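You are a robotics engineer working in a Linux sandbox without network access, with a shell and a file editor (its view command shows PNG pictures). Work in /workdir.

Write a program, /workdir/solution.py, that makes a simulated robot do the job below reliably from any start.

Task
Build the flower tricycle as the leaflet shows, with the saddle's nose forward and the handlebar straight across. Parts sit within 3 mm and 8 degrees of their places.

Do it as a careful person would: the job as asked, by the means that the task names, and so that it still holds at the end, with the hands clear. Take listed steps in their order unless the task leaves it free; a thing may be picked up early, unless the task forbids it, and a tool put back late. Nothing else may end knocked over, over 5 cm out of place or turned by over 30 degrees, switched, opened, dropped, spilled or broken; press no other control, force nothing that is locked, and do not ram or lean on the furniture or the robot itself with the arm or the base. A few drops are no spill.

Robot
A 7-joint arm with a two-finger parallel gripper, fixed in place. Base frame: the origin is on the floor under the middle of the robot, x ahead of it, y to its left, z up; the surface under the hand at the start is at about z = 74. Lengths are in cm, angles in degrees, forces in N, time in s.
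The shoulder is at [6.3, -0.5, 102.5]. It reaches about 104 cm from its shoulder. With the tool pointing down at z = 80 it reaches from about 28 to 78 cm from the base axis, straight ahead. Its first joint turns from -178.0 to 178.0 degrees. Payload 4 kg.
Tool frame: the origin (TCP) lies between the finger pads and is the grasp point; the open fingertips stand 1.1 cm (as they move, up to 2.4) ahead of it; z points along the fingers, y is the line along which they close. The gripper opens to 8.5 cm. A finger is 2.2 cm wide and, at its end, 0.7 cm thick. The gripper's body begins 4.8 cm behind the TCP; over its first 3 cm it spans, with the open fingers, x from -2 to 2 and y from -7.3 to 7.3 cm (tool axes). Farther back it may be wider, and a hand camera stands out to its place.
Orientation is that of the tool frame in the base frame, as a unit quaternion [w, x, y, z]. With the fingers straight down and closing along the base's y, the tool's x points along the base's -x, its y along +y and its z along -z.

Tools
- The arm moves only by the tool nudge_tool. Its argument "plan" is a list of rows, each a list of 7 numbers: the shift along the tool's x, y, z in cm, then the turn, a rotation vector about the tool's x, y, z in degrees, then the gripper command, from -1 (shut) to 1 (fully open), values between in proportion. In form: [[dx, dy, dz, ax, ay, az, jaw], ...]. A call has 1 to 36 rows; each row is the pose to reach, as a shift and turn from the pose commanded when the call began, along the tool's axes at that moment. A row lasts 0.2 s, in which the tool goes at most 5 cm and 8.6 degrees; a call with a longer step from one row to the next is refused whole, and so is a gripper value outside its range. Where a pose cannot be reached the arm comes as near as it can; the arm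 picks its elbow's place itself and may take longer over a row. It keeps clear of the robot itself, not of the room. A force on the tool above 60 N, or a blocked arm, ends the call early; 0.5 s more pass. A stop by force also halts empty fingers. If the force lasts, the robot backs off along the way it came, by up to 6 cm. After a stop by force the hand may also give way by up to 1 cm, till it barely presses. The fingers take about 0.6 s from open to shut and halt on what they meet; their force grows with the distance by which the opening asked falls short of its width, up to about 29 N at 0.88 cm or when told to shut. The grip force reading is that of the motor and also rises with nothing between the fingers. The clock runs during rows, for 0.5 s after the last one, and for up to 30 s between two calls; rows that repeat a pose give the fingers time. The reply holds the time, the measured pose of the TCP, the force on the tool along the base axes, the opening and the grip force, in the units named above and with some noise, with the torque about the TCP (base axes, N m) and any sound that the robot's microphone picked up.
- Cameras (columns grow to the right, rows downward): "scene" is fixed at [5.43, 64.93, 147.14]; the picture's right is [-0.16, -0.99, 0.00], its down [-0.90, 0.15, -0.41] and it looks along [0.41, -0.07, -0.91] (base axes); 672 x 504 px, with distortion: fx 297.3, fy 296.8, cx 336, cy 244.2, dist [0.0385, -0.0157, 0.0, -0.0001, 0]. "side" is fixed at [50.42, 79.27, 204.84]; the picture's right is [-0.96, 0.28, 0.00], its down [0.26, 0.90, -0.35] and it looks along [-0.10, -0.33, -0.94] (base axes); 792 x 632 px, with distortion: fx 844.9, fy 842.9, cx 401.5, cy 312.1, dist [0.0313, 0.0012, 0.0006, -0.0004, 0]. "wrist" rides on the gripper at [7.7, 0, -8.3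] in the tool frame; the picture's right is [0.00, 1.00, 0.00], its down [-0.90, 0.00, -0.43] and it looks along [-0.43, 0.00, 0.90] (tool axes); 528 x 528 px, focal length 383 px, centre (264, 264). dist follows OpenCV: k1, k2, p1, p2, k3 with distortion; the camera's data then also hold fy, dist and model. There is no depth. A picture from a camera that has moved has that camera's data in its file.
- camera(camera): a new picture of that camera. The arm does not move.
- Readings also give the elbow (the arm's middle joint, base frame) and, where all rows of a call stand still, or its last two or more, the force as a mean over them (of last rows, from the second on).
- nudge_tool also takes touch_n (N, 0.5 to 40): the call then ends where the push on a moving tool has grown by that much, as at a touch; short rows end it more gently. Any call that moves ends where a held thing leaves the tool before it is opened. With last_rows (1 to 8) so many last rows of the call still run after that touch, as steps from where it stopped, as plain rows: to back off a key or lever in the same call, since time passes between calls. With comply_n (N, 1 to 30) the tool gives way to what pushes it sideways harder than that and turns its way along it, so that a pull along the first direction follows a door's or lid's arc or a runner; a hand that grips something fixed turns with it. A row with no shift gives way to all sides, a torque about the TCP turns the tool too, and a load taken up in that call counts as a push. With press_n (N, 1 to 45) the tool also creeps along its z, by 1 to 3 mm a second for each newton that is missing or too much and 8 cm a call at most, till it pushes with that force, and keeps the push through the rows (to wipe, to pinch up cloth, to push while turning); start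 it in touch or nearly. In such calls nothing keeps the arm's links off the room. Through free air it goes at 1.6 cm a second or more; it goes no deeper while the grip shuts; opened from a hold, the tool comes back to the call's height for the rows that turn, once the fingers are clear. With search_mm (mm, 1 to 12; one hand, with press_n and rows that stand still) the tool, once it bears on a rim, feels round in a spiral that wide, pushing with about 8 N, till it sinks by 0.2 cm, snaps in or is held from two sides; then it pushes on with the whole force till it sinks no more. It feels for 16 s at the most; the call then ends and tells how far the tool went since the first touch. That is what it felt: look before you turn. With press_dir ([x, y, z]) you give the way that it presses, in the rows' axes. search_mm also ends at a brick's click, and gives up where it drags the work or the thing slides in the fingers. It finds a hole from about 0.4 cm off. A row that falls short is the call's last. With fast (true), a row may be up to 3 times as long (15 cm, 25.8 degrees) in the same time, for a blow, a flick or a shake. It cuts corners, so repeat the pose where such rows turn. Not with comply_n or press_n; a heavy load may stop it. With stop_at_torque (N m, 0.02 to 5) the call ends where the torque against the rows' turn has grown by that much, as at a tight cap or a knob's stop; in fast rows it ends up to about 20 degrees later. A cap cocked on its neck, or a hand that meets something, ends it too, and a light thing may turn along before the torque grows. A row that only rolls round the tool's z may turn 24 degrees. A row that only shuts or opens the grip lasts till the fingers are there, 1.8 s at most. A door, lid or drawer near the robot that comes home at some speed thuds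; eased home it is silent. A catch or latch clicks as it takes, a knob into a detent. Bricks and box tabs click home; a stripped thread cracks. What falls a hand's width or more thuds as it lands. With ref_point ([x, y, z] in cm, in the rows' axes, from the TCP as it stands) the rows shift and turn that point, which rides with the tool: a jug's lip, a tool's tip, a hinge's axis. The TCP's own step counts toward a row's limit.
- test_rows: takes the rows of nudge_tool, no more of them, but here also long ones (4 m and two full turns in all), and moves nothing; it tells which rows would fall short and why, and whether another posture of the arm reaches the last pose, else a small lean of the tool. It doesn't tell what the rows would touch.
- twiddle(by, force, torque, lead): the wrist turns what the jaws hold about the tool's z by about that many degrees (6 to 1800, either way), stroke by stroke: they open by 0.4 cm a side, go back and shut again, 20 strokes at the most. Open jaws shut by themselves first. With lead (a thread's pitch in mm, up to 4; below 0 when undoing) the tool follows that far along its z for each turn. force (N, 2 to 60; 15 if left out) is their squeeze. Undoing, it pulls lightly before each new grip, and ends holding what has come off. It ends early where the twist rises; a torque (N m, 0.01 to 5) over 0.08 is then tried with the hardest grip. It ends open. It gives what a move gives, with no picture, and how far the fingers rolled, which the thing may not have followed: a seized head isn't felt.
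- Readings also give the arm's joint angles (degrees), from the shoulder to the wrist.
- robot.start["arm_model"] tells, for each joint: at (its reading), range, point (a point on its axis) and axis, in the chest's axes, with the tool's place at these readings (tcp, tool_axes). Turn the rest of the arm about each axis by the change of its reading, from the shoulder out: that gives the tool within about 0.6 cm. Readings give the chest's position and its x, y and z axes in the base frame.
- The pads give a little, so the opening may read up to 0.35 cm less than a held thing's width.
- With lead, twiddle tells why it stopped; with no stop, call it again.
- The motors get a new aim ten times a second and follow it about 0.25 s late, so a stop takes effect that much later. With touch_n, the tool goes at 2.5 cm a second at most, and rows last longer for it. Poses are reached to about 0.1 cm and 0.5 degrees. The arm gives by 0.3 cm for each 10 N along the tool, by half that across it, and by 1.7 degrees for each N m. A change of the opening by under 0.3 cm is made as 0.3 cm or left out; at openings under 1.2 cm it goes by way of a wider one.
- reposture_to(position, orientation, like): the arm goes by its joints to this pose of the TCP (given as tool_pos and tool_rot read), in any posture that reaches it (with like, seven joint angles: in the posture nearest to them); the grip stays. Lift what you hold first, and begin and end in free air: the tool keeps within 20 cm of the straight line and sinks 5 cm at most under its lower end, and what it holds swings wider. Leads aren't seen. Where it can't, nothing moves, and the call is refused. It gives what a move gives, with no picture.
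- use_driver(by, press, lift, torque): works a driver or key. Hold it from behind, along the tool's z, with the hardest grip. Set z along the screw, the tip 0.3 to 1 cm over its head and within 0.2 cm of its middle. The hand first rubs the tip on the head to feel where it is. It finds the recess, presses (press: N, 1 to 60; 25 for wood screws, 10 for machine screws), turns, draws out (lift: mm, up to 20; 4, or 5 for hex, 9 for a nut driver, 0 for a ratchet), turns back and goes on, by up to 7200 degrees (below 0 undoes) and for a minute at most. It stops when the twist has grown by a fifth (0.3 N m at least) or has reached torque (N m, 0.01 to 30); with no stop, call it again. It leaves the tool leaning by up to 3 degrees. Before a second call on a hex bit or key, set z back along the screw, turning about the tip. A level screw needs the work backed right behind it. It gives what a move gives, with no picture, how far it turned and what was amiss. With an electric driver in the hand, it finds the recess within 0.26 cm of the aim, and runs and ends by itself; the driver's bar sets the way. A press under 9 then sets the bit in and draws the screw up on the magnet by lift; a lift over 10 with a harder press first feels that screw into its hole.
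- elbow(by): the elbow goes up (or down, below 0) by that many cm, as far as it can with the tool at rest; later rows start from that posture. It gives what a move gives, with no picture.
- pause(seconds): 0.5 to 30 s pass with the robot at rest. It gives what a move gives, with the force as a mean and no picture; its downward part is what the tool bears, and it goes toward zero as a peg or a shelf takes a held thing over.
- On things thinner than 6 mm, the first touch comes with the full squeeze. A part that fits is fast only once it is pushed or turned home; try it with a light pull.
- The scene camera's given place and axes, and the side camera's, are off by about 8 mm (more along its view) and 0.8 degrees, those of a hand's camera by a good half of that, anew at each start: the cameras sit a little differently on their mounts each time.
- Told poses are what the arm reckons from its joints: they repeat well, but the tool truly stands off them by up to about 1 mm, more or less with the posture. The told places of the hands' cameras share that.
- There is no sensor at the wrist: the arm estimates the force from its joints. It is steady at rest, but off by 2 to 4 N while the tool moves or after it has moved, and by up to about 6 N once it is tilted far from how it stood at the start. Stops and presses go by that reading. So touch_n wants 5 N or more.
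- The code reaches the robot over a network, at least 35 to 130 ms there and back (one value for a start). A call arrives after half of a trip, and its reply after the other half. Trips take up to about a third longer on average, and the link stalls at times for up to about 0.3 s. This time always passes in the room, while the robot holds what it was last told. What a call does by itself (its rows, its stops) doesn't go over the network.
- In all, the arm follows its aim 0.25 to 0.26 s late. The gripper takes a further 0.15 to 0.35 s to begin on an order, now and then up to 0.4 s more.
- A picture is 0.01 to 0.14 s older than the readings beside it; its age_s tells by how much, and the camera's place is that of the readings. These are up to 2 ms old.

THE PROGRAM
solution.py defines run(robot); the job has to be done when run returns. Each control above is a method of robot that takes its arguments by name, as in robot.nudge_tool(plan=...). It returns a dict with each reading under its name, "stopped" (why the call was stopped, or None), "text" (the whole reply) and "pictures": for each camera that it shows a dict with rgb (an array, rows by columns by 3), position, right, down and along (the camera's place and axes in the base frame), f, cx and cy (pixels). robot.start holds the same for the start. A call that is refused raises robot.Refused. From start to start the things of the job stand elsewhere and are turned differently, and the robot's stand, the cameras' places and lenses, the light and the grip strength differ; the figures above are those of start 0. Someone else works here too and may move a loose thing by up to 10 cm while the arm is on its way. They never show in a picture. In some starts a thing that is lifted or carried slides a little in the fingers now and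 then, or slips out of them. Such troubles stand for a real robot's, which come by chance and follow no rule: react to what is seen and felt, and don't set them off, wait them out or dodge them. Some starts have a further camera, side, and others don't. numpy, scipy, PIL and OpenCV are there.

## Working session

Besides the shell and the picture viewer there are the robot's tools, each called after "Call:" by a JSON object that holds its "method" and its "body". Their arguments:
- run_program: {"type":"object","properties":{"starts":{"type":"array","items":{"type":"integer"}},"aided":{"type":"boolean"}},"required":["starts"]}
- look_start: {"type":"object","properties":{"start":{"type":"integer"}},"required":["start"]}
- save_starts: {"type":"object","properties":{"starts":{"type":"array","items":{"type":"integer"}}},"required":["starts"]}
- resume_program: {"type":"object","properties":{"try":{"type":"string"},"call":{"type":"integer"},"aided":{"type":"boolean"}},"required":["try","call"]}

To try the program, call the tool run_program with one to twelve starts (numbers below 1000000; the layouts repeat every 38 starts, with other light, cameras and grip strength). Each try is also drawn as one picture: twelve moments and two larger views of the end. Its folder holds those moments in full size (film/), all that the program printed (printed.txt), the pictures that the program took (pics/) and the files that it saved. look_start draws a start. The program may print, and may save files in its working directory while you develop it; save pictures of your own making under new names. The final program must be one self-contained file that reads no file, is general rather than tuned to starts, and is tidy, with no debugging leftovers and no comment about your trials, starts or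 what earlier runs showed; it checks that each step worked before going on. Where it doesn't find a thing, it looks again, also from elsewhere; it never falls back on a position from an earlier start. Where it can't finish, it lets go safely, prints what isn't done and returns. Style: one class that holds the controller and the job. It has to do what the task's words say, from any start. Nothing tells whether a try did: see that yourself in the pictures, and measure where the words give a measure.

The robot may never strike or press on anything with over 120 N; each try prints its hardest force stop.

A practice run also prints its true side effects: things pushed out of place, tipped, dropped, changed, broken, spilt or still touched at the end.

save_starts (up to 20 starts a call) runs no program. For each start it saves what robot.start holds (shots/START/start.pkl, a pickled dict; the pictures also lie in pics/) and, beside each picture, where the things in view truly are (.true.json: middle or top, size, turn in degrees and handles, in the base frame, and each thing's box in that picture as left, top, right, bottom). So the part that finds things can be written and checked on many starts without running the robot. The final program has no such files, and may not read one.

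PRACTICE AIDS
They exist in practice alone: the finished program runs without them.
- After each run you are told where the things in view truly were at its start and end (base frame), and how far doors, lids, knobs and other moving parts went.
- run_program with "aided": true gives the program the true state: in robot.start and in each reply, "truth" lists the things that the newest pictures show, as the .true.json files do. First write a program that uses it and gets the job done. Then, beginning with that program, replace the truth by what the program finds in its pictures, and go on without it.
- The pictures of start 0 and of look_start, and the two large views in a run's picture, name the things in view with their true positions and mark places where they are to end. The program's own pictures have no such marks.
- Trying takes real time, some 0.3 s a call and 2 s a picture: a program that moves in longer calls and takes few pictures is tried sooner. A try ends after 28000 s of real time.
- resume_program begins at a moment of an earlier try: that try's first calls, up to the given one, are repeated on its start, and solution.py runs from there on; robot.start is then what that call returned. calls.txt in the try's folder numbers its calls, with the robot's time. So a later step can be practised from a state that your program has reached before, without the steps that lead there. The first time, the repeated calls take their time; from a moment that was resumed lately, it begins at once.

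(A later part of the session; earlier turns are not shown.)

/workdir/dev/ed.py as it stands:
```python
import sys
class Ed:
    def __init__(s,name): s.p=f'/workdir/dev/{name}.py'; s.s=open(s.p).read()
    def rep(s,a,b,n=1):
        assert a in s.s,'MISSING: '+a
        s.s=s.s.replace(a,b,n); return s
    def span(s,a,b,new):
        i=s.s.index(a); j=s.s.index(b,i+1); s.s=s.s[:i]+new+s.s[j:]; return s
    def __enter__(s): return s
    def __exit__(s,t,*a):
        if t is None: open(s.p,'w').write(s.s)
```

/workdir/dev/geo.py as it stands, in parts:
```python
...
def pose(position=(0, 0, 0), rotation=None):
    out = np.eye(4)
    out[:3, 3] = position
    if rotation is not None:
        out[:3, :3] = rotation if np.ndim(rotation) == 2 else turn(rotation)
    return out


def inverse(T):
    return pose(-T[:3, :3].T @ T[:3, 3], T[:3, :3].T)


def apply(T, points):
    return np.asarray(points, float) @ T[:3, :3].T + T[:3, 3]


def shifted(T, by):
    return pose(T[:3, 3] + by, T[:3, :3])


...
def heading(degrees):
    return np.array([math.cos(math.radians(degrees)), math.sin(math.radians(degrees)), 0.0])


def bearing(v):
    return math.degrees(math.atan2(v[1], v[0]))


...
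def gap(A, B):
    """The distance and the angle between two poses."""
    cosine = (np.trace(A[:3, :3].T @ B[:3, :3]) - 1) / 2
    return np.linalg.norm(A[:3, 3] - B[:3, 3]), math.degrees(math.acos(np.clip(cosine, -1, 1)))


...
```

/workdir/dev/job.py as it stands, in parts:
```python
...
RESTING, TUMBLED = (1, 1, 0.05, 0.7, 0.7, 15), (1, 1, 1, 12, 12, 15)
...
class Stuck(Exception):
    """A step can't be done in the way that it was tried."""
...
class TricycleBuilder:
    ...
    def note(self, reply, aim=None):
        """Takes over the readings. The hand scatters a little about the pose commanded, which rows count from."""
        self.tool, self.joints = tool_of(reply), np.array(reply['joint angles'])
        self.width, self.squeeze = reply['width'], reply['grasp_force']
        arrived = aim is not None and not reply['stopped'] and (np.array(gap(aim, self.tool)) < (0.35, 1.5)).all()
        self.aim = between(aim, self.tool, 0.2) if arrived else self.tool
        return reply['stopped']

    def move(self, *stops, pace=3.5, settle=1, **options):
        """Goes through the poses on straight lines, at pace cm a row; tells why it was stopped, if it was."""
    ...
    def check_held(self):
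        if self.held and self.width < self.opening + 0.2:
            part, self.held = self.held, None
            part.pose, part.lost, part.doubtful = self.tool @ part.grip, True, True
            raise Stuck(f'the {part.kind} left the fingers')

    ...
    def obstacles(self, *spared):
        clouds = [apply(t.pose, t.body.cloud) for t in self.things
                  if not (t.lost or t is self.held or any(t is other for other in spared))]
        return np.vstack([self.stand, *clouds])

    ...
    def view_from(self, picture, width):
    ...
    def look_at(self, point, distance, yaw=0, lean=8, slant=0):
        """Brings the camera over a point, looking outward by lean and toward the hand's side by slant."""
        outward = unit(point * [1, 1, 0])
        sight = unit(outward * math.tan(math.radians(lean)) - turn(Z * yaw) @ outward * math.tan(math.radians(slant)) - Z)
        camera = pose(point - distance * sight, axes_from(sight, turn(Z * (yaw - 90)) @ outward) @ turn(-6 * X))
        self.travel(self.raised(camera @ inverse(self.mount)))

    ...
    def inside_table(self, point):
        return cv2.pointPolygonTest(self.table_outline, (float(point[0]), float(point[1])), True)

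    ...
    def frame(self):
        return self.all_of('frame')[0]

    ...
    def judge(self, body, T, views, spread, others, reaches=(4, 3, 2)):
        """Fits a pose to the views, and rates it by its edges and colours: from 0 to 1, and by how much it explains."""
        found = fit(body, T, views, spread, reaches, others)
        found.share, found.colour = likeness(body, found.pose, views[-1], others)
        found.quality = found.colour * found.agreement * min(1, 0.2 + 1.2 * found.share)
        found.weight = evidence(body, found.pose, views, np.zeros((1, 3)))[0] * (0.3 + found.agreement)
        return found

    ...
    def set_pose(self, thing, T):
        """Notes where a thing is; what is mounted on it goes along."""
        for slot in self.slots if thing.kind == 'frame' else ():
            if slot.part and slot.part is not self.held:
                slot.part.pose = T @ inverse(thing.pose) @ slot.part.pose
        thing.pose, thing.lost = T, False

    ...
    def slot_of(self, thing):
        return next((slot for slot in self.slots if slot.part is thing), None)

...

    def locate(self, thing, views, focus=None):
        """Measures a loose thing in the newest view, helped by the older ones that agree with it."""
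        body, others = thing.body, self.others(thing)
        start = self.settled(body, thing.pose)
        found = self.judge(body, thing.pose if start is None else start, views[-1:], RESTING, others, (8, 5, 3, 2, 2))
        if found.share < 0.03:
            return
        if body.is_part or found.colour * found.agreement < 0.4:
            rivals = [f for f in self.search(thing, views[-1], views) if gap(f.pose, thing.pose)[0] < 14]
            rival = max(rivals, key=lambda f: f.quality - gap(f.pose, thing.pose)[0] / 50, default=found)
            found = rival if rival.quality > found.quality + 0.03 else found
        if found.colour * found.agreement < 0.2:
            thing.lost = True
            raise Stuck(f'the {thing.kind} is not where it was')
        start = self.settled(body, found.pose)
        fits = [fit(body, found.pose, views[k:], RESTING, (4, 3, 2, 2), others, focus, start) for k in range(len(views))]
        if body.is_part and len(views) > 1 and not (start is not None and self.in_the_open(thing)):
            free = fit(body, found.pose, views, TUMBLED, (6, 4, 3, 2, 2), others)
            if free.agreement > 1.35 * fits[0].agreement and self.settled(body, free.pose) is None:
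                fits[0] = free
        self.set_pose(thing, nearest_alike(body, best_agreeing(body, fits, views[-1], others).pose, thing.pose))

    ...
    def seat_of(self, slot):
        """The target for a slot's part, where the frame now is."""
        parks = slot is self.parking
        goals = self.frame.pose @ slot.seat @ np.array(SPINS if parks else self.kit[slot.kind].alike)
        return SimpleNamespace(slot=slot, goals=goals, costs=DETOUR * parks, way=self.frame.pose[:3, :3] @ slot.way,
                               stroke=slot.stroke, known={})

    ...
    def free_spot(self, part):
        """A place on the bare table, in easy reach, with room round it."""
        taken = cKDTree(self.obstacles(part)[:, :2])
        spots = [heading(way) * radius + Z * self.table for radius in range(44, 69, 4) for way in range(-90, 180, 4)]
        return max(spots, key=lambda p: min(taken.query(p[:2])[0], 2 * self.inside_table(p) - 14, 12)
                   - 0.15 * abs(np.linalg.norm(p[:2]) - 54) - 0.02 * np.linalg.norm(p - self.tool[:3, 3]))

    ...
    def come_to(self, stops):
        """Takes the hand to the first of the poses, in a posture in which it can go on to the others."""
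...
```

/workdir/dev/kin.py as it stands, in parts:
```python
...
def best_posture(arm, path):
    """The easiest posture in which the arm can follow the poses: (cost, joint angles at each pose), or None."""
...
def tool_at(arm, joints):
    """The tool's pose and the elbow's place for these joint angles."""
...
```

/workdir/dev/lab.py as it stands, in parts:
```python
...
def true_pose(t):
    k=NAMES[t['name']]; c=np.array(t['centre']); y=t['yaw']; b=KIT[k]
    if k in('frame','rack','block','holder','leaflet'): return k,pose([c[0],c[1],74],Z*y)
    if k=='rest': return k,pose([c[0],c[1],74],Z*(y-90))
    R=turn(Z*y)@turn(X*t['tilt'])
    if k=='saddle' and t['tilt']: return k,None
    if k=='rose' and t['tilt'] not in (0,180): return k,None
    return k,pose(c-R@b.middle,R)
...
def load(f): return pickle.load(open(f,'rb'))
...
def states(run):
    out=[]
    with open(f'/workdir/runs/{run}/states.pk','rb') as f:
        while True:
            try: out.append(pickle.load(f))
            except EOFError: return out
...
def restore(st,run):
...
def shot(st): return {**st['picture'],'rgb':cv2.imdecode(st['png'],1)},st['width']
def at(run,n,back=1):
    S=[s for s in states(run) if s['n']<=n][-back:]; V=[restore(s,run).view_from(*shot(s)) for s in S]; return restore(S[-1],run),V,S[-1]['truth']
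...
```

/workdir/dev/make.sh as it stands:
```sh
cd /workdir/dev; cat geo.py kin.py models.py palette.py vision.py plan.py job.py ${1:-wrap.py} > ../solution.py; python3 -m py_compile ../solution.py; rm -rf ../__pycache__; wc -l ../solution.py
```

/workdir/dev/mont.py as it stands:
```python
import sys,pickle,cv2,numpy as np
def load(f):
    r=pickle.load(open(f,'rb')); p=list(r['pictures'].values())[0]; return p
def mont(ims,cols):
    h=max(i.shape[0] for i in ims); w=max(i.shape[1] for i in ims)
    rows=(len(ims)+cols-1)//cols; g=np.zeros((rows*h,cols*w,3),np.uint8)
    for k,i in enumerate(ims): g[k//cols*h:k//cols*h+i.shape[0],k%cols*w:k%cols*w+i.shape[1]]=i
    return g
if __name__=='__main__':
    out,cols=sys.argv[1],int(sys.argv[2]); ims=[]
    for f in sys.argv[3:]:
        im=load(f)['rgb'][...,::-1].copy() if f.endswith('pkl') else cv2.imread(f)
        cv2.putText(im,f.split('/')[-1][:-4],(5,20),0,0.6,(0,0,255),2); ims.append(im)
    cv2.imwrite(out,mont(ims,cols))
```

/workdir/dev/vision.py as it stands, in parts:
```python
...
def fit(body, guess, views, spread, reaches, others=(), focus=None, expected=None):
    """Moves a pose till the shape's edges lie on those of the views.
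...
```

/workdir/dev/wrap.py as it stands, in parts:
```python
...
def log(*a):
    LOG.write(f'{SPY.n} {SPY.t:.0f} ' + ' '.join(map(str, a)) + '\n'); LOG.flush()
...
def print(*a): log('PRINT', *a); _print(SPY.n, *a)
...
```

```bash
cd /workdir; cat dev/lab.py; cat dev/t17.py; sh dev/L 022_start6 280 300 240; ls runs
```

```text
import pickle,sys,glob,os,time
for _f in ['geo','kin','models','palette','vision','plan','job']:
    if os.path.exists(f'/workdir/dev/{_f}.py'): exec(compile(open(f'/workdir/dev/{_f}.py').read(),_f+'.py','exec'))
sys.path.insert(0,'/workdir/dev')
from mont import mont
from scipy.optimize import least_squares
np.set_printoptions(precision=3,suppress=True,linewidth=160)
KIT=make_kit()
SETS=[0,1,10,12,13,14,16,18,19,25,28]
NAMES={'tricycle frame':'frame','coiled paper wheel':'wheel','red linchpin':'pin','orange paper rose':'rose','black saddle':'saddle','gold handlebar':'handlebar','blue-headed axle':'axle','woven flower holder':'holder','axle rest':'rest','wheel stand':'rack','leaflet':'leaflet','pin block':'block'}
def true_pose(t):
    k=NAMES[t['name']]; c=np.array(t['centre']); y=t['yaw']; b=KIT[k]
    if k in('frame','rack','block','holder','leaflet'): return k,pose([c[0],c[1],74],Z*y)
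    if k=='rest': return k,pose([c[0],c[1],74],Z*(y-90))
    R=turn(Z*y)@turn(X*t['tilt'])
    if k=='saddle' and t['tilt']: return k,None
    if k=='rose' and t['tilt'] not in (0,180): return k,None
    return k,pose(c-R@b.middle,R)
def start_of(s): return pickle.load(open(f'/workdir/shots/{s}/start.pkl','rb'))
def told_mount(s):
    st=start_of(s); return pose([7.7,0,-8.3],(inverse(tool_of(st))@camera_pose(st['pictures']['wrist']))[:3,:3])
def load(f): return pickle.load(open(f,'rb'))
def draw(v,items,scale=2,crop=None,step=2.5,name=None,others=()):
    im=v.rgb[...,::-1]; x0=y0=0
    if crop is not None:
        c=pixels_of(v,apply(items[0][1],items[0][0].middle)); x0,y0=[int(np.clip(k-crop/2,0,528-crop)) for k in c]; im=im[y0:y0+crop,x0:x0+crop]
    im=cv2.resize(np.ascontiguousarray(im),None,fx=scale,fy=scale,interpolation=cv2.INTER_CUBIC)
    for body,T in items:
        e,o,P,_=outline_of(body,apply(inverse(T),v.camera[:3,3]),step/v.focal); P=apply(T,P)
        P=P[(P-v.camera[:3,3])@v.camera[:3,2]>1]
        if len(P): P=P[unblocked(v,P,others,0.06)]
        for u in (pixels_of(v,P)-[x0,y0]+0.5)*scale-0.5:
            if abs(u).max()<4000: cv2.circle(im,(int(u[0]*16),int(u[1]*16)),10,(255,0,255),-1,cv2.LINE_AA,4)
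    if name: cv2.putText(im,name,(5,20),0,0.6,(0,0,255),2)
    return im
def load_set(s,D=np.eye(4),pat='*'):
    fs=sorted(glob.glob(f'/workdir/data/v{s}/{pat}.pkl')); rs=[load(f) for f in fs]
    al=[load(f) for f in sorted(glob.glob(f'/workdir/data/v{s}/s*.pkl'))]
    tone=np.median(np.concatenate([table_tones(r['pictures']['wrist']['rgb']) for r in al]),0); M=told_mount(s); out=[]
    dl=np.mean([r['pictures']['wrist']['position']-apply(tool_of(r['last']),[7.7,0,-8.3]) for r in al],0)
    for f,r in zip(fs,rs):
        v=view_of(r['pictures']['wrist'],tone); v.told=shifted(v.camera,-dl); v.tool=v.told@inverse(M); v.camera=v.told@D; v.opening=r['last']['width']
        v.blockers=[(finger_shape(v.opening),v.tool)]; v.free=cover(v,v.blockers); v.name=f'{s}:'+f.split('/')[-1][:-4]; v.truth=[true_pose(t) for t in r['truth']]; v.raw=r['truth']; v.tone=tone; out.append(v)
    return out
def states(run):
    out=[]
    with open(f'/workdir/runs/{run}/states.pk','rb') as f:
        while True:
            try: out.append(pickle.load(f))
            except EOFError: return out
_B={}
def restore(st,run):
    s=int(run.split('start')[1])%38
    if s not in _B: _B[s]=TricycleBuilder(SimpleNamespace(start=start_of(s)))
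    b=_B[s]
    for k,v in st.items():
        if k not in('n','things','held','slots','truth','picture','png'): setattr(b,k,v)
    b.things=[SimpleNamespace(body=b.kit[t['kind']],**{'doubtful':False,**t}) for t in st['things']]
    b.held=None if st['held'] is None else b.things[st['held']]
    for sl,i in zip(b.slots,st['slots']): sl.part=None if i is None else b.things[i]
    return b
def shot(st): return {**st['picture'],'rgb':cv2.imdecode(st['png'],1)},st['width']
def at(run,n,back=1):
    S=[s for s in states(run) if s['n']<=n][-back:]; V=[restore(s,run).view_from(*shot(s)) for s in S]; return restore(S[-1],run),V,S[-1]['truth']
def scene(b,v,**k):
    return draw(v,[(t.body,v.tool@t.grip if t is b.held else t.pose) for t in b.things if not t.lost],**k)
def scene(b,v,**k):
    w=SimpleNamespace(**{**vars(v),'blockers':v.blockers[:1]})
    return draw(w,[(t.body,v.tool@t.grip if t is b.held else t.pose) for t in b.things if not t.lost],**k)
# perturbs the grip prior and replays measure_grip
exec(open('/workdir/dev/lab.py').read())
G=[o for o in load('/tmp/grips.pk') if o['err']<0.25]
kinds=sys.argv[1].split(','); N=int(sys.argv[2]); rnd=np.random.default_rng(int(sys.argv[3]) if len(sys.argv)>3 else 1)
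W={'wheel':2.6,'holder':1.5,'rose':1.0,'pin':0.8,'axle':1.0,'saddle':0.8,'handlebar':1.0}
for kind in (list(W) if kinds==['all'] else kinds):
    L=[o for o in G if o['kind']==kind]; L=[L[i] for i in rnd.permutation(len(L))[:N]]; R=[]; R0=[]; t0=time.time()
    for o in L:
        b=restore(o['st'],o['run']); p=b.held; v=b.view_from(*shot(o['st'])); good=o['good']
        if kind=='holder': p.width=4.1
        if kind=='rose': p.width=3.45
        def key(g):  # error at the peg's tip or the hub
            d=difference(p.body,g,good); tip=np.array([0,0,p.body.corners[:,2].min()]) if kind!='wheel' else np.zeros(3)
            return np.linalg.norm(apply(g,tip)-apply(good,tip)), (angle(g[:3,2],good[:3,2]))
        p.grip=p.first_grip=good; b.measure_grip([v]); R0.append(key(p.grip)); ref=good; good=p.grip
        for k in range(3):
            a=rnd.normal(0,20); size=rnd.uniform(0.1,1)*W[kind]; s=turn(Y*a)@unit(-b.tool[2,:3]*[1,0,1])*size; rot=rnd.normal(0,5)
            p.grip=p.first_grip=shifted(turned(p.body,good,Y*rot),-s); b.measure_grip([v]); e=key(p.grip); R.append(e)
            if e[0]>0.15 and '-v' in sys.argv: print('   ',o['run'],o['st']['n'],s.round(2),round(rot),'->',difference(p.body,p.grip,good).round(2),np.round(e,2))
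    R=np.array(R); R0=np.array(R0)
    print(kind,'still: tip',np.percentile(R0[:,0],[50,90,100]).round(2),'| slid: tip',np.percentile(R[:,0],[50,75,90,100]).round(2),'deg',np.percentile(R[:,1],[50,90,100]).round(1),'bad %d/%d'%((R[:,0]>0.2).sum(),len(R)),'t %.2f'%((time.time()-t0)/len(L)/4))
280 rep 0 [27.76,34.69,99.64] F[0.9,-1.9,0.7] w 1.92 25.5 [ 67 19 0 94 13 71 -113]
281 locate frame 1 moved [-0.05,-0.06,-0.01,0.02,0.09,-0.04] err [-0.03,0.01,0.02] tilt 0/0
281 grip axle [0.02,0.0,0.01,-0.05,-0.23,0.23] err [0.08,-0.01,-0.02] tilt 107/106
282 nud 9 [27.68,34.67,85.15] F[-0.1,-1.8,-0.5] w 1.92 24.6 
283 locate frame 2 moved [0.02,0.0,-0.01,-0.01,-0.28,0.08] err [-0.01,0.01,0.01] tilt 0/0
283 grip axle [-0.0,0.0,0.01,-0.25,-0.33,-0.03] err [0.04,-0.02,-0.04] tilt 89/89
284 nud 3 [29.18,33.27,82.09] F[0.5,-0.7,-1.0] w 1.92 25.1 
285 locate frame 3 moved [0.03,-0.02,-0.0,0.18,0.15,-0.04] err [0.02,-0.0,0.01] tilt 0/0
285 grip axle [-0.0,-0.0,0.01,-0.1,0.0,0.03] err [0.1,-0.05,-0.06] tilt 90/90
286 nud 2 [29.17,33.31,82.11] F[0.8,-1.4,-0.8] w 1.92 25.0 
287 nud 9 {'touch_n': 8} [30.76,31.97,82.1] F[0.3,-0.2,0.9] w 1.92 25.0 
288 locate frame 1 moved [0.01,0.01,0.02,-0.21,0.04,-0.04] err [0.03,0.01,0.03] tilt 0/0
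288 grip axle [-0.01,-0.0,-0.02,0.36,0.69,-0.02] err [0.02,0.0,-0.03] tilt 91/90
289 nud 13 {'touch_n': 8} [33.43,29.63,82.14] F[-1.9,-0.9,-3.3] w 1.92 24.8 
290 locate frame 1 moved [0.01,-0.02,-0.01,0.11,0.01,-0.83] err [-0.05,0.19,0.02] tilt 0/0
290 grip axle [-0.01,-0.0,-0.0,-0.0,0.04,-0.19] err [0.08,-0.01,-0.01] tilt 90/89
291 nud 3 [33.48,29.67,82.15] F[0.1,-0.7,0.2] w 2.92 0.0 
292 nud 6 [33.74,29.41,87.19] F[-0.5,0.4,1.5] w 2.92 0.0 
293 PRINT front axle: the frame is not where it was
294 nud 3 [33.73,29.41,87.16] F[-0.5,0.3,1.6] w 8.53 0.1 
295 nud 3 [33.68,29.36,95.54] F[-0.7,-2.1,0.0] w 8.53 0.1 
296 rep 0 [34.96,27.9,107.62] F[0.0,-0.3,1.8] w 8.53 0.1 [ 45 -5 -2 112 5 46 -11]
297 PLAN flower holder to flower holder cost 1.4 w 4.1 0 0 cpu 0
298 rep 0 [45.35,-4.99,95.44] F[1.4,-1.1,0.8] w 8.53 0.0 [ -9 18 -2 103 1 60 129]
299 locate holder 1 moved [0.06,0.12,0.0,-0.11,0.01,-0.4] err [-0.03,-0.03,0.03] tilt 0/0
300 nud 5 [48.76,-2.69,82.43] F[0.3,-1.7,2.0] w 5.24 0.1 
003_start11
004_start11
005_start11
006_start11
007_start2
007_start9
008_start2
008_start8
009_start0
009_start1
009_start10
009_start12
009_start13
009_start14
009_start16
009_start18
009_start19
009_start25
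009_start28
009_start33
010_start17
010_start18
011_start17
011_start18
012_start11
012_start18
013_start11
013_start18
014_start11
015_start11
016_start11
017_start0
017_start28
017_start33
018_start0
018_start33
019_start1
019_start13
019_start14
019_start19
019_start2
019_start33
020_start13
021_start15
021_start31
021_start36
021_start4
021_start5
021_start7
022_start10
022_start12
022_start3
022_start6
022_start8
022_start9
```

```bash
cd /workdir; cat > dev/mkframes.py <<'E'
# collects close views of the frame from aided runs
exec(open('/workdir/dev/lab.py').read())
import re
out=[]
for run in sorted(os.listdir('/workdir/runs')):
    if run[:3] not in ('019','021','022') or not os.path.exists(f'/workdir/runs/{run}/states.pk'): continue
    ns={int(l.split()[0]) for l in open(f'/workdir/runs/{run}/log.txt') if ' locate frame 1 ' in l or 'frame is not where' in l}
    for st in states(run):
        if st['n'] in ns and st['picture']['position'][2]<104:
            b=restore(st,run); tr=[t for t in st['truth'] if t['name']=='tricycle frame']
            if not tr: continue
            out.append(dict(run=run,st=st,true=true_pose(tr[0])[1]))
pickle.dump(out,open('/tmp/frames.pk','wb')); print(len(out))
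E
cat > dev/t21.py <<'E'
# perturbs the frame's prior and replays locate
exec(open('/workdir/dev/lab.py').read())
G=load('/tmp/frames.pk'); N=int(sys.argv[1]); rnd=np.random.default_rng(int(sys.argv[2])); L=[G[i] for i in rnd.permutation(len(G))[:N]]
R0=[];R=[];t0=time.time()
for o in L:
    b=restore(o['st'],o['run']); v=b.view_from(*shot(o['st'])); f=b.frame; p0=f.pose
    c=v.tool[:3,3]; loc=apply(inverse(p0),c*[1,1,0]+Z*80)
    def e(A,B): return np.linalg.norm(apply(A,loc)-apply(B,loc))
    def go(T):
        b.set_pose(f,T)
        try: b.locate(f,[v],apply(T,loc)); return f.pose
        except Stuck: return shifted(T,Z*9)
    good=go(p0); R0.append(e(good,o['true']))
    if R0[-1]>0.3: print('  still',o['run'],o['st']['n'],round(R0[-1],2),'moved',round(e(good,p0),2))
    for k in range(2):
        size=rnd.uniform(0.25,1.2); a=rnd.choice([90,-90])+rnd.normal(0,25); s=heading(bearing(good[:3,0])+a)*size
        rot=rnd.normal(0,4)*size; m=apply(good,loc)
        T=shifted(pose(m,Z*rot)@shifted(good,-m),s); r=e(go(T),good); R.append(r)
        if r>0.15 and '-v' in sys.argv: print('   ',o['run'],o['st']['n'],round(size,2),round(rot,1),'->',round(r,2),'held',b.held and b.held.kind)
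R=np.array(R); print('still',np.percentile(R0,[50,90,100]).round(2),'| dragged',np.percentile(R,[50,75,90,100]).round(2),'bad %d/%d'%((R>0.15).sum(),len(R)),'t %.2f'%((time.time()-t0)/len(L)/3))
E
export OMP_NUM_THREADS=1 OPENBLAS_NUM_THREADS=1; time python3 dev/mkframes.py; time python3 dev/t21.py 60 1
```

```text
498
still [0.11 0.17 0.27] | dragged [ 0.01  9.02  9.07 29.44] bad 44/120 t 0.15
real	0m6.421s
user	0m3.611s
sys	0m1.353s

real	0m27.530s
user	0m26.888s
sys	0m0.449s
```

```bash
cd /workdir/dev; python3 - <<'E'
from ed import Ed
with Ed('job') as e:
    e.rep("""        if found.share < 0.03:
            return
        if body.is_part or""","""        if found.share < 0.03:
            return
        if not body.is_part:
            found = self.dragged(thing, found, views[-1]) or found
        if body.is_part or""")
    e.rep("""    def locate(self, thing, views, focus=None):""","""    def dragged(self, frame, unmoved, view):
        \"\"\"The fit of the frame a little way off, if that explains the view clearly better than the unmoved one.\"\"\"
        body, others, sideways = frame.body, self.others(frame), frame.pose[:3, 1]
        starts = [shifted(frame.pose, by * sideways) for by in (-0.8, -0.4, 0, 0.4, 0.8)]
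        rivals = [fit(body, T, [view], RESTING, (16, 10, 6, 4), others, expected=frame.pose) for T in starts]
        best = self.judge(body, max(rivals, key=lambda f: f.support).pose, [view], RESTING, others, (5, 3, 2, 2))
        return best if best.support > 1.1 * unmoved.support and best.colour > 0.9 * unmoved.colour else None

    def locate(self, thing, views, focus=None):""")
E
cd ..; export OMP_NUM_THREADS=1 OPENBLAS_NUM_THREADS=1; time python3 dev/t21.py 60 1 -v
```

```text
    022_start3 85 0.76 -0.3 -> 9.03 held pin
    019_start33 359 1.11 8.3 -> 9.07 held saddle
    022_start9 286 1.02 7.5 -> 9.06 held None
    019_start33 180 1.14 -6.6 -> 0.47 held None
still [0.11 0.17 0.27] | dragged [0.   0.01 0.02 9.07] bad 4/120 t 0.27
real	0m49.037s
user	0m48.399s
sys	0m0.323s
```

```bash
cd /workdir; export OMP_NUM_THREADS=1 OPENBLAS_NUM_THREADS=1; (python3 dev/t21.py 250 2 -v > /tmp/a.txt &  python3 dev/t21.py 250 3 -v > /tmp/b.txt; wait); cat /tmp/a.txt /tmp/b.txt | cut -c1-120
```

```text
    021_start5 142 1.2 -9.2 -> 9.08 held None
    022_start3 287 0.49 3.7 -> 0.49 held rose
    022_start3 287 0.38 -0.9 -> 0.38 held rose
    022_start10 345 1.07 6.8 -> 9.06 held rose
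    019_start1 163 0.82 5.3 -> 0.24 held pin
    021_start15 64 1.18 6.1 -> 0.48 held wheel
    022_start10 280 1.12 -7.3 -> 9.07 held None
    022_start10 230 1.16 1.1 -> 28.06 held pin
    022_start3 111 1.12 -3.7 -> 1.28 held None
    022_start12 162 1.08 5.2 -> 0.65 held None
    019_start19 63 1.12 -6.3 -> 0.21 held wheel
    019_start33 180 1.13 -4.7 -> 1.38 held None
    019_start2 102 1.08 9.0 -> 0.29 held pin
    019_start2 386 0.51 1.4 -> 0.32 held saddle
    022_start9 235 1.2 -8.0 -> 9.08 held axle
    021_start15 172 1.12 -6.2 -> 0.32 held pin
    021_start15 172 1.04 -8.0 -> 0.32 held pin
    022_start6 226 1.07 2.3 -> 0.18 held wheel
    019_start14 277 0.75 -8.1 -> 9.03 held None
    021_start15 219 1.07 1.2 -> 0.18 held wheel
still [0.1  0.17 0.26] | dragged [ 0.    0.01  0.03 28.06] bad 20/500 t 0.26
    022_start3 380 1.06 -4.6 -> 0.19 held None
    022_start6 376 0.88 4.5 -> 0.88 held rose
    019_start19 175 1.18 5.0 -> 0.71 held pin
    019_start2 249 1.06 -4.1 -> 0.72 held axle
    019_start2 249 1.08 -6.2 -> 9.06 held axle
    019_start33 315 1.18 -2.9 -> 9.08 held None
    022_start6 160 0.88 -2.1 -> 0.28 held None
    021_start7 190 1.03 0.1 -> 0.9 held pin
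    019_start19 246 1.2 6.4 -> 9.08 held holder
  still 021_start15 69 0.35 moved 0.36
    021_start4 45 1.14 -3.2 -> 9.07 held None
    022_start8 152 1.13 5.4 -> 0.2 held pin
    021_start7 254 1.1 0.0 -> 0.77 held pin
    019_start13 178 1.04 -0.9 -> 1.03 held pin
    019_start13 178 0.68 2.2 -> 0.6 held pin
    019_start13 113 1.18 7.4 -> 9.08 held pin
  still 021_start5 67 10.06 moved 9.0
    021_start5 67 0.73 -2.3 -> 0.73 held wheel
    021_start5 67 0.44 -1.1 -> 0.44 held wheel
    022_start9 347 1.19 2.7 -> 9.08 held None
    022_start10 197 0.8 1.5 -> 0.8 held pin
still [ 0.1   0.18 10.06] | dragged [0.   0.01 0.03 9.08] bad 19/500 t 0.27
```

```bash
cd /workdir; sh dev/L 022_start6 470 540 200 | grep -E "MOUNTED|PRINT|locate|END"; grep -n "def make_slot" -A45 dev/models.py | head -70
```

```text
472 locate frame 1 moved [0.01,0.01,-0.0,0.08,0.08,0.01] err [0.08,-0.0,0.01] tilt 0/0
472 MOUNTED handlebar 1 True [0.01,0.02,0.09,1.28] err [0.02,-0.08,0.06] tilt 1/0
474 locate frame 1 moved [-0.05,-0.0,0.01,-0.31,-0.36,0.02] err [0.03,-0.0,0.02] tilt 0/0
476 locate frame 2 moved [0.01,0.0,-0.0,-0.05,-0.03,-0.02] err [0.04,-0.0,0.01] tilt 0/0
476 MOUNTED left rear wheel 2 True [0.02,0.01,-0.03,0.28] err [-0.03,-0.06,0.04] tilt 90/90
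476 MOUNTED right rear wheel 2 True [-0.0,-0.05,-0.02,0.65] err [-0.06,-0.01,0.01] tilt 90/90
476 MOUNTED left linchpin 2 True [-0.09,-0.01,0.16,4.08] err [-0.02,-0.01,0.23] tilt 4/6
476 MOUNTED right linchpin 2 True [-0.09,0.01,0.24,3.75] err [0.01,0.01,0.25] tilt 4/6
476 MOUNTED front wheel 2 True [0.02,0.01,0.09,0.63] err [0.05,-0.02,0.09] tilt 90/90
476 MOUNTED front axle 2 True [0.0,-0.49,0.0,0.15] err [-0.04,0.01,0.13] tilt 90/90
476 MOUNTED flower holder 2 True [0.04,0.0,0.54,1.54] err [-0.03,-0.03,0.56] tilt 1/0
476 MOUNTED left rose 2 True [0.01,-0.01,0.48,0.71] err [-0.05,-0.08,0.5] tilt 1/0
476 MOUNTED right rose 2 True [0.02,0.03,0.18,2.3] err [-0.02,-0.03,0.19] tilt 2/0
476 MOUNTED saddle 2 True [-0.01,-0.02,-0.07,0.62] err [0.03,-0.02,-0.07] tilt 0/0
476 MOUNTED handlebar 2 True [-0.0,0.02,0.13,0.94] err [-0.05,-0.03,0.1] tilt 1/0
478 locate frame 1 moved [0.01,0.02,0.03,0.14,0.14,0.12] err [0.04,0.02,0.04] tilt 0/0
478 MOUNTED front axle 1 True [0.0,-0.46,-0.01,0.39] err [0.0,0.0,0.16] tilt 90/90
481 MOUNTED front axle 1 True [0.01,-0.52,-0.01,0.17] err [-0.05,0.03,0.15] tilt 90/90
483 MOUNTED front axle 2 True [0.01,-0.53,0.02,0.41] err [-0.06,0.04,0.16] tilt 90/90
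487 locate frame 1 moved [0.02,0.03,-0.02,-0.18,-0.08,0.01] err [0.06,0.05,0.02] tilt 0/0
489 locate frame 1 moved [0.0,-0.01,-0.0,0.08,-0.05,0.15] err [-0.03,0.04,0.01] tilt 0/0
492 locate frame 1 moved [-0.02,0.02,-0.03,-0.18,0.06,-0.02] err [-0.06,0.06,-0.01] tilt 0/0
492 MOUNTED front axle 1 True [-0.02,-0.01,-0.01,0.42] err [0.06,-0.06,0.13] tilt 90/90
495 locate frame 1 moved [0.02,-0.07,0.03,0.12,-0.01,-0.19] err [-0.03,-0.01,0.02] tilt 0/0
495 MOUNTED flower holder 1 True [0.0,0.01,0.39,1.82] err [0.04,-0.01,0.4] tilt 2/0
497 locate frame 1 moved [-0.02,-0.0,-0.01,0.04,-0.01,0.05] err [-0.05,-0.02,0.01] tilt 0/0
499 locate frame 2 moved [0.01,-0.01,-0.01,-0.04,-0.06,-0.03] err [-0.04,-0.03,0.0] tilt 0/0
499 MOUNTED left rear wheel 2 True [0.02,0.01,-0.02,0.22] err [-0.0,-0.07,0.03] tilt 90/90
499 MOUNTED right rear wheel 2 True [-0.01,-0.04,-0.02,0.53] err [-0.04,-0.03,-0.01] tilt 90/90
499 MOUNTED left linchpin 2 True [-0.08,-0.02,0.25,3.83] err [-0.01,-0.02,0.3] tilt 4/6
499 MOUNTED right linchpin 2 True [-0.09,0.02,0.28,3.75] err [0.02,-0.02,0.28] tilt 4/6
499 MOUNTED front wheel 2 True [0.01,0.02,-0.04,0.78] err [-0.1,-0.06,-0.04] tilt 91/90
499 MOUNTED front axle 2 True [-0.01,-0.08,-0.01,0.14] err [0.01,-0.08,0.12] tilt 90/90
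499 MOUNTED flower holder 2 True [0.05,-0.01,0.63,1.61] err [-0.02,-0.05,0.63] tilt 1/0
499 MOUNTED left rose 2 True [0.01,-0.01,0.53,0.74] err [-0.04,-0.09,0.54] tilt 1/0
499 MOUNTED right rose 2 True [0.03,0.04,0.26,2.54] err [-0.01,-0.05,0.26] tilt 2/0
499 MOUNTED saddle 2 True [-0.0,-0.01,-0.18,0.52] err [0.05,-0.05,-0.19] tilt 0/0
499 MOUNTED handlebar 2 True [-0.0,0.01,0.12,1.01] err [-0.03,-0.06,0.08] tilt 1/0
501 locate frame 1 moved [-0.0,-0.01,0.02,-0.02,0.07,-0.0] err [-0.04,-0.04,0.02] tilt 0/0
501 MOUNTED flower holder 1 True [0.0,0.01,0.4,1.87] err [0.03,-0.03,0.41] tilt 2/0
503 locate frame 1 moved [0.01,0.02,-0.0,0.02,-0.07,-0.02] err [-0.04,-0.02,0.02] tilt 0/0
503 MOUNTED left rose 1 True [-0.02,0.0,0.64,1.03] err [-0.0,-0.07,0.67] tilt 1/0
506 MOUNTED left rose 1 True [0.02,-0.01,0.64,0.65] err [-0.04,-0.09,0.66] tilt 1/0
508 MOUNTED left rose 2 True [0.03,-0.0,0.66,1.66] err [-0.04,-0.1,0.69] tilt 2/0
512 locate frame 1 moved [0.09,-0.05,-0.02,0.1,0.34,0.04] err [0.05,-0.07,0.0] tilt 0/0
514 locate frame 1 moved [-0.05,0.01,0.01,0.01,-0.12,-0.0] err [0.01,-0.06,0.01] tilt 0/0
515 PRINT left rose: the rose did not go in
517 locate frame 1 moved [0.01,0.02,0.0,-0.04,-0.09,0.12] err [0.02,-0.04,0.02] tilt 0/0
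519 locate frame 2 moved [0.0,-0.0,-0.0,-0.02,-0.01,-0.01] err [0.02,-0.04,0.01] tilt 0/0
521 locate frame 3 moved [0.0,-0.0,-0.0,-0.02,-0.02,-0.05] err [0.02,-0.05,0.01] tilt 0/0
524 locate frame 1 moved [-0.01,0.01,0.0,0.1,0.16,-0.07] err [0.01,-0.04,0.01] tilt 0/0
527 locate frame 1 moved [-0.03,0.01,-0.01,-0.06,-0.03,0.01] err [-0.02,-0.03,-0.0] tilt 0/0
527 MOUNTED left rose 1 True [0.01,0.0,0.13,0.73] err [0.01,-0.1,0.12] tilt 1/0
530 locate frame 1 moved [-0.02,0.01,0.01,-0.04,-0.23,0.01] err [-0.04,-0.02,0.01] tilt 0/0
532 locate frame 2 moved [0.01,0.01,0.0,-0.03,0.0,-0.02] err [-0.03,-0.01,0.01] tilt 0/0
532 MOUNTED left rear wheel 2 True [0.03,0.01,-0.03,0.28] err [-0.0,-0.06,0.03] tilt 90/90
532 MOUNTED right rear wheel 2 True [-0.0,-0.04,-0.02,0.64] err [-0.03,-0.01,0.0] tilt 90/90
532 MOUNTED left linchpin 2 True [-0.08,-0.02,0.25,3.95] err [-0.0,-0.0,0.31] tilt 4/6
532 MOUNTED right linchpin 2 True [-0.08,0.02,0.32,3.38] err [0.03,-0.02,0.33] tilt 3/6
532 MOUNTED front wheel 2 True [0.01,0.02,-0.05,0.7] err [-0.09,-0.04,-0.05] tilt 91/90
532 MOUNTED front axle 2 True [-0.01,-0.09,-0.01,0.29] err [0.02,-0.06,0.13] tilt 90/90
532 MOUNTED flower holder 2 True [0.04,0.01,0.67,1.29] err [-0.01,-0.03,0.68] tilt 1/0
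532 MOUNTED left rose 2 True [0.01,-0.03,0.43,1.54] err [-0.05,-0.05,0.45] tilt 2/0
532 MOUNTED right rose 2 True [0.03,0.02,0.33,1.79] err [0.09,-0.02,0.34] tilt 2/0
532 MOUNTED saddle 2 True [0.0,-0.02,-0.14,0.38] err [0.06,-0.04,-0.15] tilt 0/0
532 MOUNTED handlebar 2 True [-0.01,0.01,0.1,0.68] err [-0.01,-0.05,0.07] tilt 1/0
532 PRINT Not done: flower holder
532 END cpu 424
231:def make_slot(name, kind, place, axis, way, stroke):
232-    """A part's seat on the frame, the way that it goes in, and how far."""
233-    return SimpleNamespace(name=name, kind=kind, seat=pose(place, axes_from(axis, X)), way=np.array(way, float),
234-                           upright=bool(way[2] < -0.5), stroke=stroke, part=None, misses=0)
235-
236-
237-def make_steps():
238-    """The leaflet's steps in their order."""
239-    rear, front, sides = np.array(REAR), np.array(FRONT), (('left', 1), ('right', -1))
240-    return [*[make_slot(f'{name} rear wheel', 'wheel', rear + side * HUB_Y * Y, Y, -side * Y, 4.7) for name, side in sides],
241-            *[make_slot(f'{name} linchpin', 'pin', rear + [0, side * PIN_Y, 0.5], Z, -Z, 1.7) for name, side in sides],
242-            make_slot('front wheel', 'wheel', (FRONT[0], 0, BOARD + 4.49), Y, -Z, 2.3),
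243-            make_slot('front axle', 'axle', front - EYE_Y * Y, -Y, Y, 5.2),
244-            make_slot('flower holder', 'holder', (REAR[0], 0, PLATFORM), Z, -Z, 1.0),
245-            *[make_slot(f'{name} rose', 'rose', (REAR[0], side * PEG_Y, PLATFORM + HOLDER_TOP), Z, -Z, 2.0)
246-              for name, side in sides],
247-            make_slot('saddle', 'saddle', SEAT, Z, -Z, 2.0), make_slot('handlebar', 'handlebar', HEAD, Z, -Z, 2.0)]
```

```bash
cd /workdir/dev; python3 - <<'E'
from ed import Ed
with Ed('models') as e:
    e.rep("part=None, misses=0)","part=None, checked=False, misses=0)")
with Ed('job') as e:
    e.rep("""    def rise(self):
""","""    def lift_elbow(self):
        \"\"\"The arm lets its elbow sink while the hand turns; this brings it back up.\"\"\"
        posture = best_posture(self.arm, [self.aim])
        sunk = tool_at(self.arm, posture[1][0])[1][2] - tool_at(self.arm, self.joints)[1][2] if posture else 0
        if sunk > 3:
            with contextlib.suppress(self.robot.Refused):
                self.note(self.robot.elbow(by=float(sunk)), self.aim)

    def rise(self):
""")
    e.rep("""            except self.robot.Refused:
                continue
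        raise Stuck('the arm found no way to a pose')""","""            except self.robot.Refused:
                self.lift_elbow()
        raise Stuck('the arm found no way to a pose')""")
    e.span("""        if path:
            self.move(*path, pace=1.8)""","""        self.come_to(stops)

    def close_in""","""        if path:
            for leg in np.array_split(path, 1 + int(sum(gap(A, B)[1] for A, B in zip(path, path[1:])) / 40)):
                stopped = self.move(*leg, pace=1.8)
                self.check_held()
                if stopped:
                    break
                self.lift_elbow()
            if (np.array(gap(self.tool, path[-1])) < (0.6, 3)).all():
                return
""")
    e.rep("""        fits = [fit(part.body, T, views, spread, (8, 5, 3, 2, 2), others, expected=expected) for T in (expected, part.pose)]
""","""        fits = [fit(part.body, T, views, spread, (8, 5, 3, 2, 2), others, expected=prior)
                for T, prior in ((seat, seat), (expected, expected), (part.pose, expected))]
""")
    e.rep("""        part.pose = found.pose
        return True
""","""        part.pose, slot.checked = found.pose, True
        return True
""")
    e.rep("""[-60, 60, 0, 150]:
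            if yaw is not None:
                try:
                    self.look_at(apply(self.frame.pose, np.mean([s.seat[:3, 3] for s in unseen], 0)), 30, yaw, lean=-5)
""","""[-80, 80, 0, 150]:
            if yaw is not None:
                place = apply(self.frame.pose, np.mean([slot.seat[:3, 3] for slot in unseen], 0))
                try:
                    self.look_at(place, 30, yaw, lean=max(0, np.linalg.norm(place[:2]) - 60), slant=25)
""")
    e.rep("""            if len(slots) == 1 or len(views) > 1:""","""            if yaw is None or len(views) > 1:""")
    e.rep("""        if not slot.part:
            return False
        seat, way""","""        if not (slot.part and slot.checked):
            return False
        seat, way""")
    e.rep("""        way, slot.part, level = self.seat_of(slot).way, part, not slot.upright
""","""        way, level, slot.part, slot.checked = self.seat_of(slot).way, not slot.upright, part, False
""")
    e.span("""        \"\"\"A place on the bare table, in easy reach, with room round it.\"\"\"""","""
    def aside_of""","""        \"\"\"A place on the bare table, in easy reach, with room round it, and best not beyond the frame.\"\"\"
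        taken, frame = cKDTree(self.obstacles(part)[:, :2]), apply(self.frame.pose, self.frame.body.middle)[:2]
        start = (self.tool if part is self.held else part.pose)[:2, 3]

        def merit(spot):
            passing = np.linalg.norm(np.linspace(start, spot, 12) - frame, axis=1).min()
            return (min(taken.query(spot)[0], 2 * self.inside_table(spot) - 14, 12) + 0.15 * min(passing, 14)
                    - 0.15 * abs(np.linalg.norm(spot) - 54) - 0.06 * np.linalg.norm(spot - start))

        spots = [heading(way)[:2] * radius for radius in range(44, 69, 4) for way in range(-90, 180, 4)]
        return np.array([*max(spots, key=merit), self.table])
""")
E
cat ed.py; grep -n "def carry_to" -A22 job.py; grep -n "def free_spot" -A18 job.py
```

```text
import sys
class Ed:
    def __init__(s,name): s.p=f'/workdir/dev/{name}.py'; s.s=open(s.p).read()
    def rep(s,a,b,n=1):
        assert a in s.s,'MISSING: '+a
        s.s=s.s.replace(a,b,n); return s
    def span(s,a,b,new):
        i=s.s.index(a); j=s.s.index(b,i+1); s.s=s.s[:i]+new+s.s[j:]; return s
    def __enter__(s): return s
    def __exit__(s,t,*a):
        if t is None: open(s.p,'w').write(s.s)
775:    def carry_to(self, stops):
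776-        """Brings the held part near its seat: slowly and low where it can, else by the joints and high up."""
777-        posture = best_posture(self.arm, stops)
778-        path = posture and self.low_way(stops[1], posture[1][1])
779-        if path:
780-            for leg in np.array_split(path, 1 + int(sum(gap(A, B)[1] for A, B in zip(path, path[1:])) / 40)):
781-                stopped = self.move(*leg, pace=1.8)
782-                self.check_held()
783-                if stopped:
784-                    break
785-                self.lift_elbow()
786-            if (np.array(gap(self.tool, path[-1])) < (0.6, 3)).all():
787-                return
788-        self.come_to(stops)
789-
790-    def close_in(self, plan):
791-        """Brings the open fingers round the part, picture by picture."""
792-        part, grasp, width, views = plan.part, plan.grasp, plan.width, []
793-        part.pose = plan.lying
794-        self.come_to(self.way_to_grasp(part.pose @ grasp))
795-        if self.width < OPEN - 0.5:
796-            self.set_jaws(OPEN)
797-        for near in (False, True):
683:    def free_spot(self, part):
684-        """A place on the bare table, in easy reach, with room round it, and best not beyond the frame."""
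685-        taken, frame = cKDTree(self.obstacles(part)[:, :2]), apply(self.frame.pose, self.frame.body.middle)[:2]
686-        start = (self.tool if part is self.held else part.pose)[:2, 3]
687-
688-        def merit(spot):
689-            passing = np.linalg.norm(np.linspace(start, spot, 12) - frame, axis=1).min()
690-            return (min(taken.query(spot)[0], 2 * self.inside_table(spot) - 14, 12) + 0.15 * min(passing, 14)
691-                    - 0.15 * abs(np.linalg.norm(spot) - 54) - 0.06 * np.linalg.norm(spot - start))
692-
693-        spots = [heading(way)[:2] * radius for radius in range(44, 69, 4) for way in range(-90, 180, 4)]
694-        return np.array([*max(spots, key=merit), self.table])
695-
696-    def aside_of(self, part):
697-        """The target for putting a part down so that it can be taken better for its slot."""
698-        slot = next(step for step in self.steps if step.kind == part.kind and not step.part)
699-        spot, routes, body, goals, costs = self.free_spot(part), self.routes_to(slot), part.body, [], []
700-        for rest in body.rests:
701-            for yaw in range(0, 360, 60) if rest.handy else ():
```

```bash
cd /workdir/dev; python3 - <<'E'
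from ed import Ed
with Ed('wrap') as e:
    e.rep("""sl.part = None if i is None else s.things[i]
""","""sl.part, sl.checked = None if i is None else s.things[i], True
""")
    e.rep("""            if name == 'camera': s.truth""","""            if name == 'elbow': log('ELBOW', round(k['by'], 1), np.round(s.last['elbow']), '->', np.round(r['elbow']))
            if name == 'camera': s.truth""")
with Ed('lab') as e:
    e.rep("""sl.part=None if i is None else b.things[i]""","""sl.part,sl.checked=None if i is None else b.things[i],True""")
E
cd ..; sh dev/make.sh; export OMP_NUM_THREADS=1 OPENBLAS_NUM_THREADS=1; cat > /tmp/t.py <<'E'
exec(open('/workdir/dev/lab.py').read())
b,V,tr=at('022_start6',120)
for p in b.things:
    if p.body.is_part and not b.slot_of(p) and p.kind in('pin','saddle','rose'):
        t=time.time(); print(p.kind,p.pose[:3,3].round(),b.free_spot(p).round(),b.frame.pose[:3,3].round(),round(time.time()-t,2))
E
python3 /tmp/t.py
```

```text
2218 ../solution.py
rose [61. 32. 76.] [ 4. 56. 74.] [42. 34. 74.] 0.02
rose [58.  4. 76.] [64. -7. 74.] [42. 34. 74.] 0.02
pin [34. 15. 75.] [ 4. 56. 74.] [42. 34. 74.] 0.02
pin [37.  8. 75.] [ 4. 56. 74.] [42. 34. 74.] 0.02
saddle [59. 27. 75.] [64. -7. 74.] [42. 34. 74.] 0.02
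```

```bash
cd /workdir/dev; python3 - <<'E'
from ed import Ed
with Ed('job') as e:
    e.rep("""            return (min(taken.query(spot)[0], 2 * self.inside_table(spot) - 14, 12) + 0.15 * min(passing, 14)
""","""            room = min(taken.query(spot)[0], 2 * self.inside_table(spot) - 14)
            return (min(room, 6 + room / 3, 10) + 0.15 * min(passing, 14)
""")
E
cd ..; sh dev/make.sh; export OMP_NUM_THREADS=1 OPENBLAS_NUM_THREADS=1; python3 /tmp/t.py
```

```text
2219 ../solution.py
rose [61. 32. 76.] [64. -7. 74.] [42. 34. 74.] 0.02
rose [58.  4. 76.] [64. -7. 74.] [42. 34. 74.] 0.02
pin [34. 15. 75.] [ 4. 56. 74.] [42. 34. 74.] 0.02
pin [37.  8. 75.] [ 4. 56. 74.] [42. 34. 74.] 0.02
saddle [59. 27. 75.] [64. -7. 74.] [42. 34. 74.] 0.02
```

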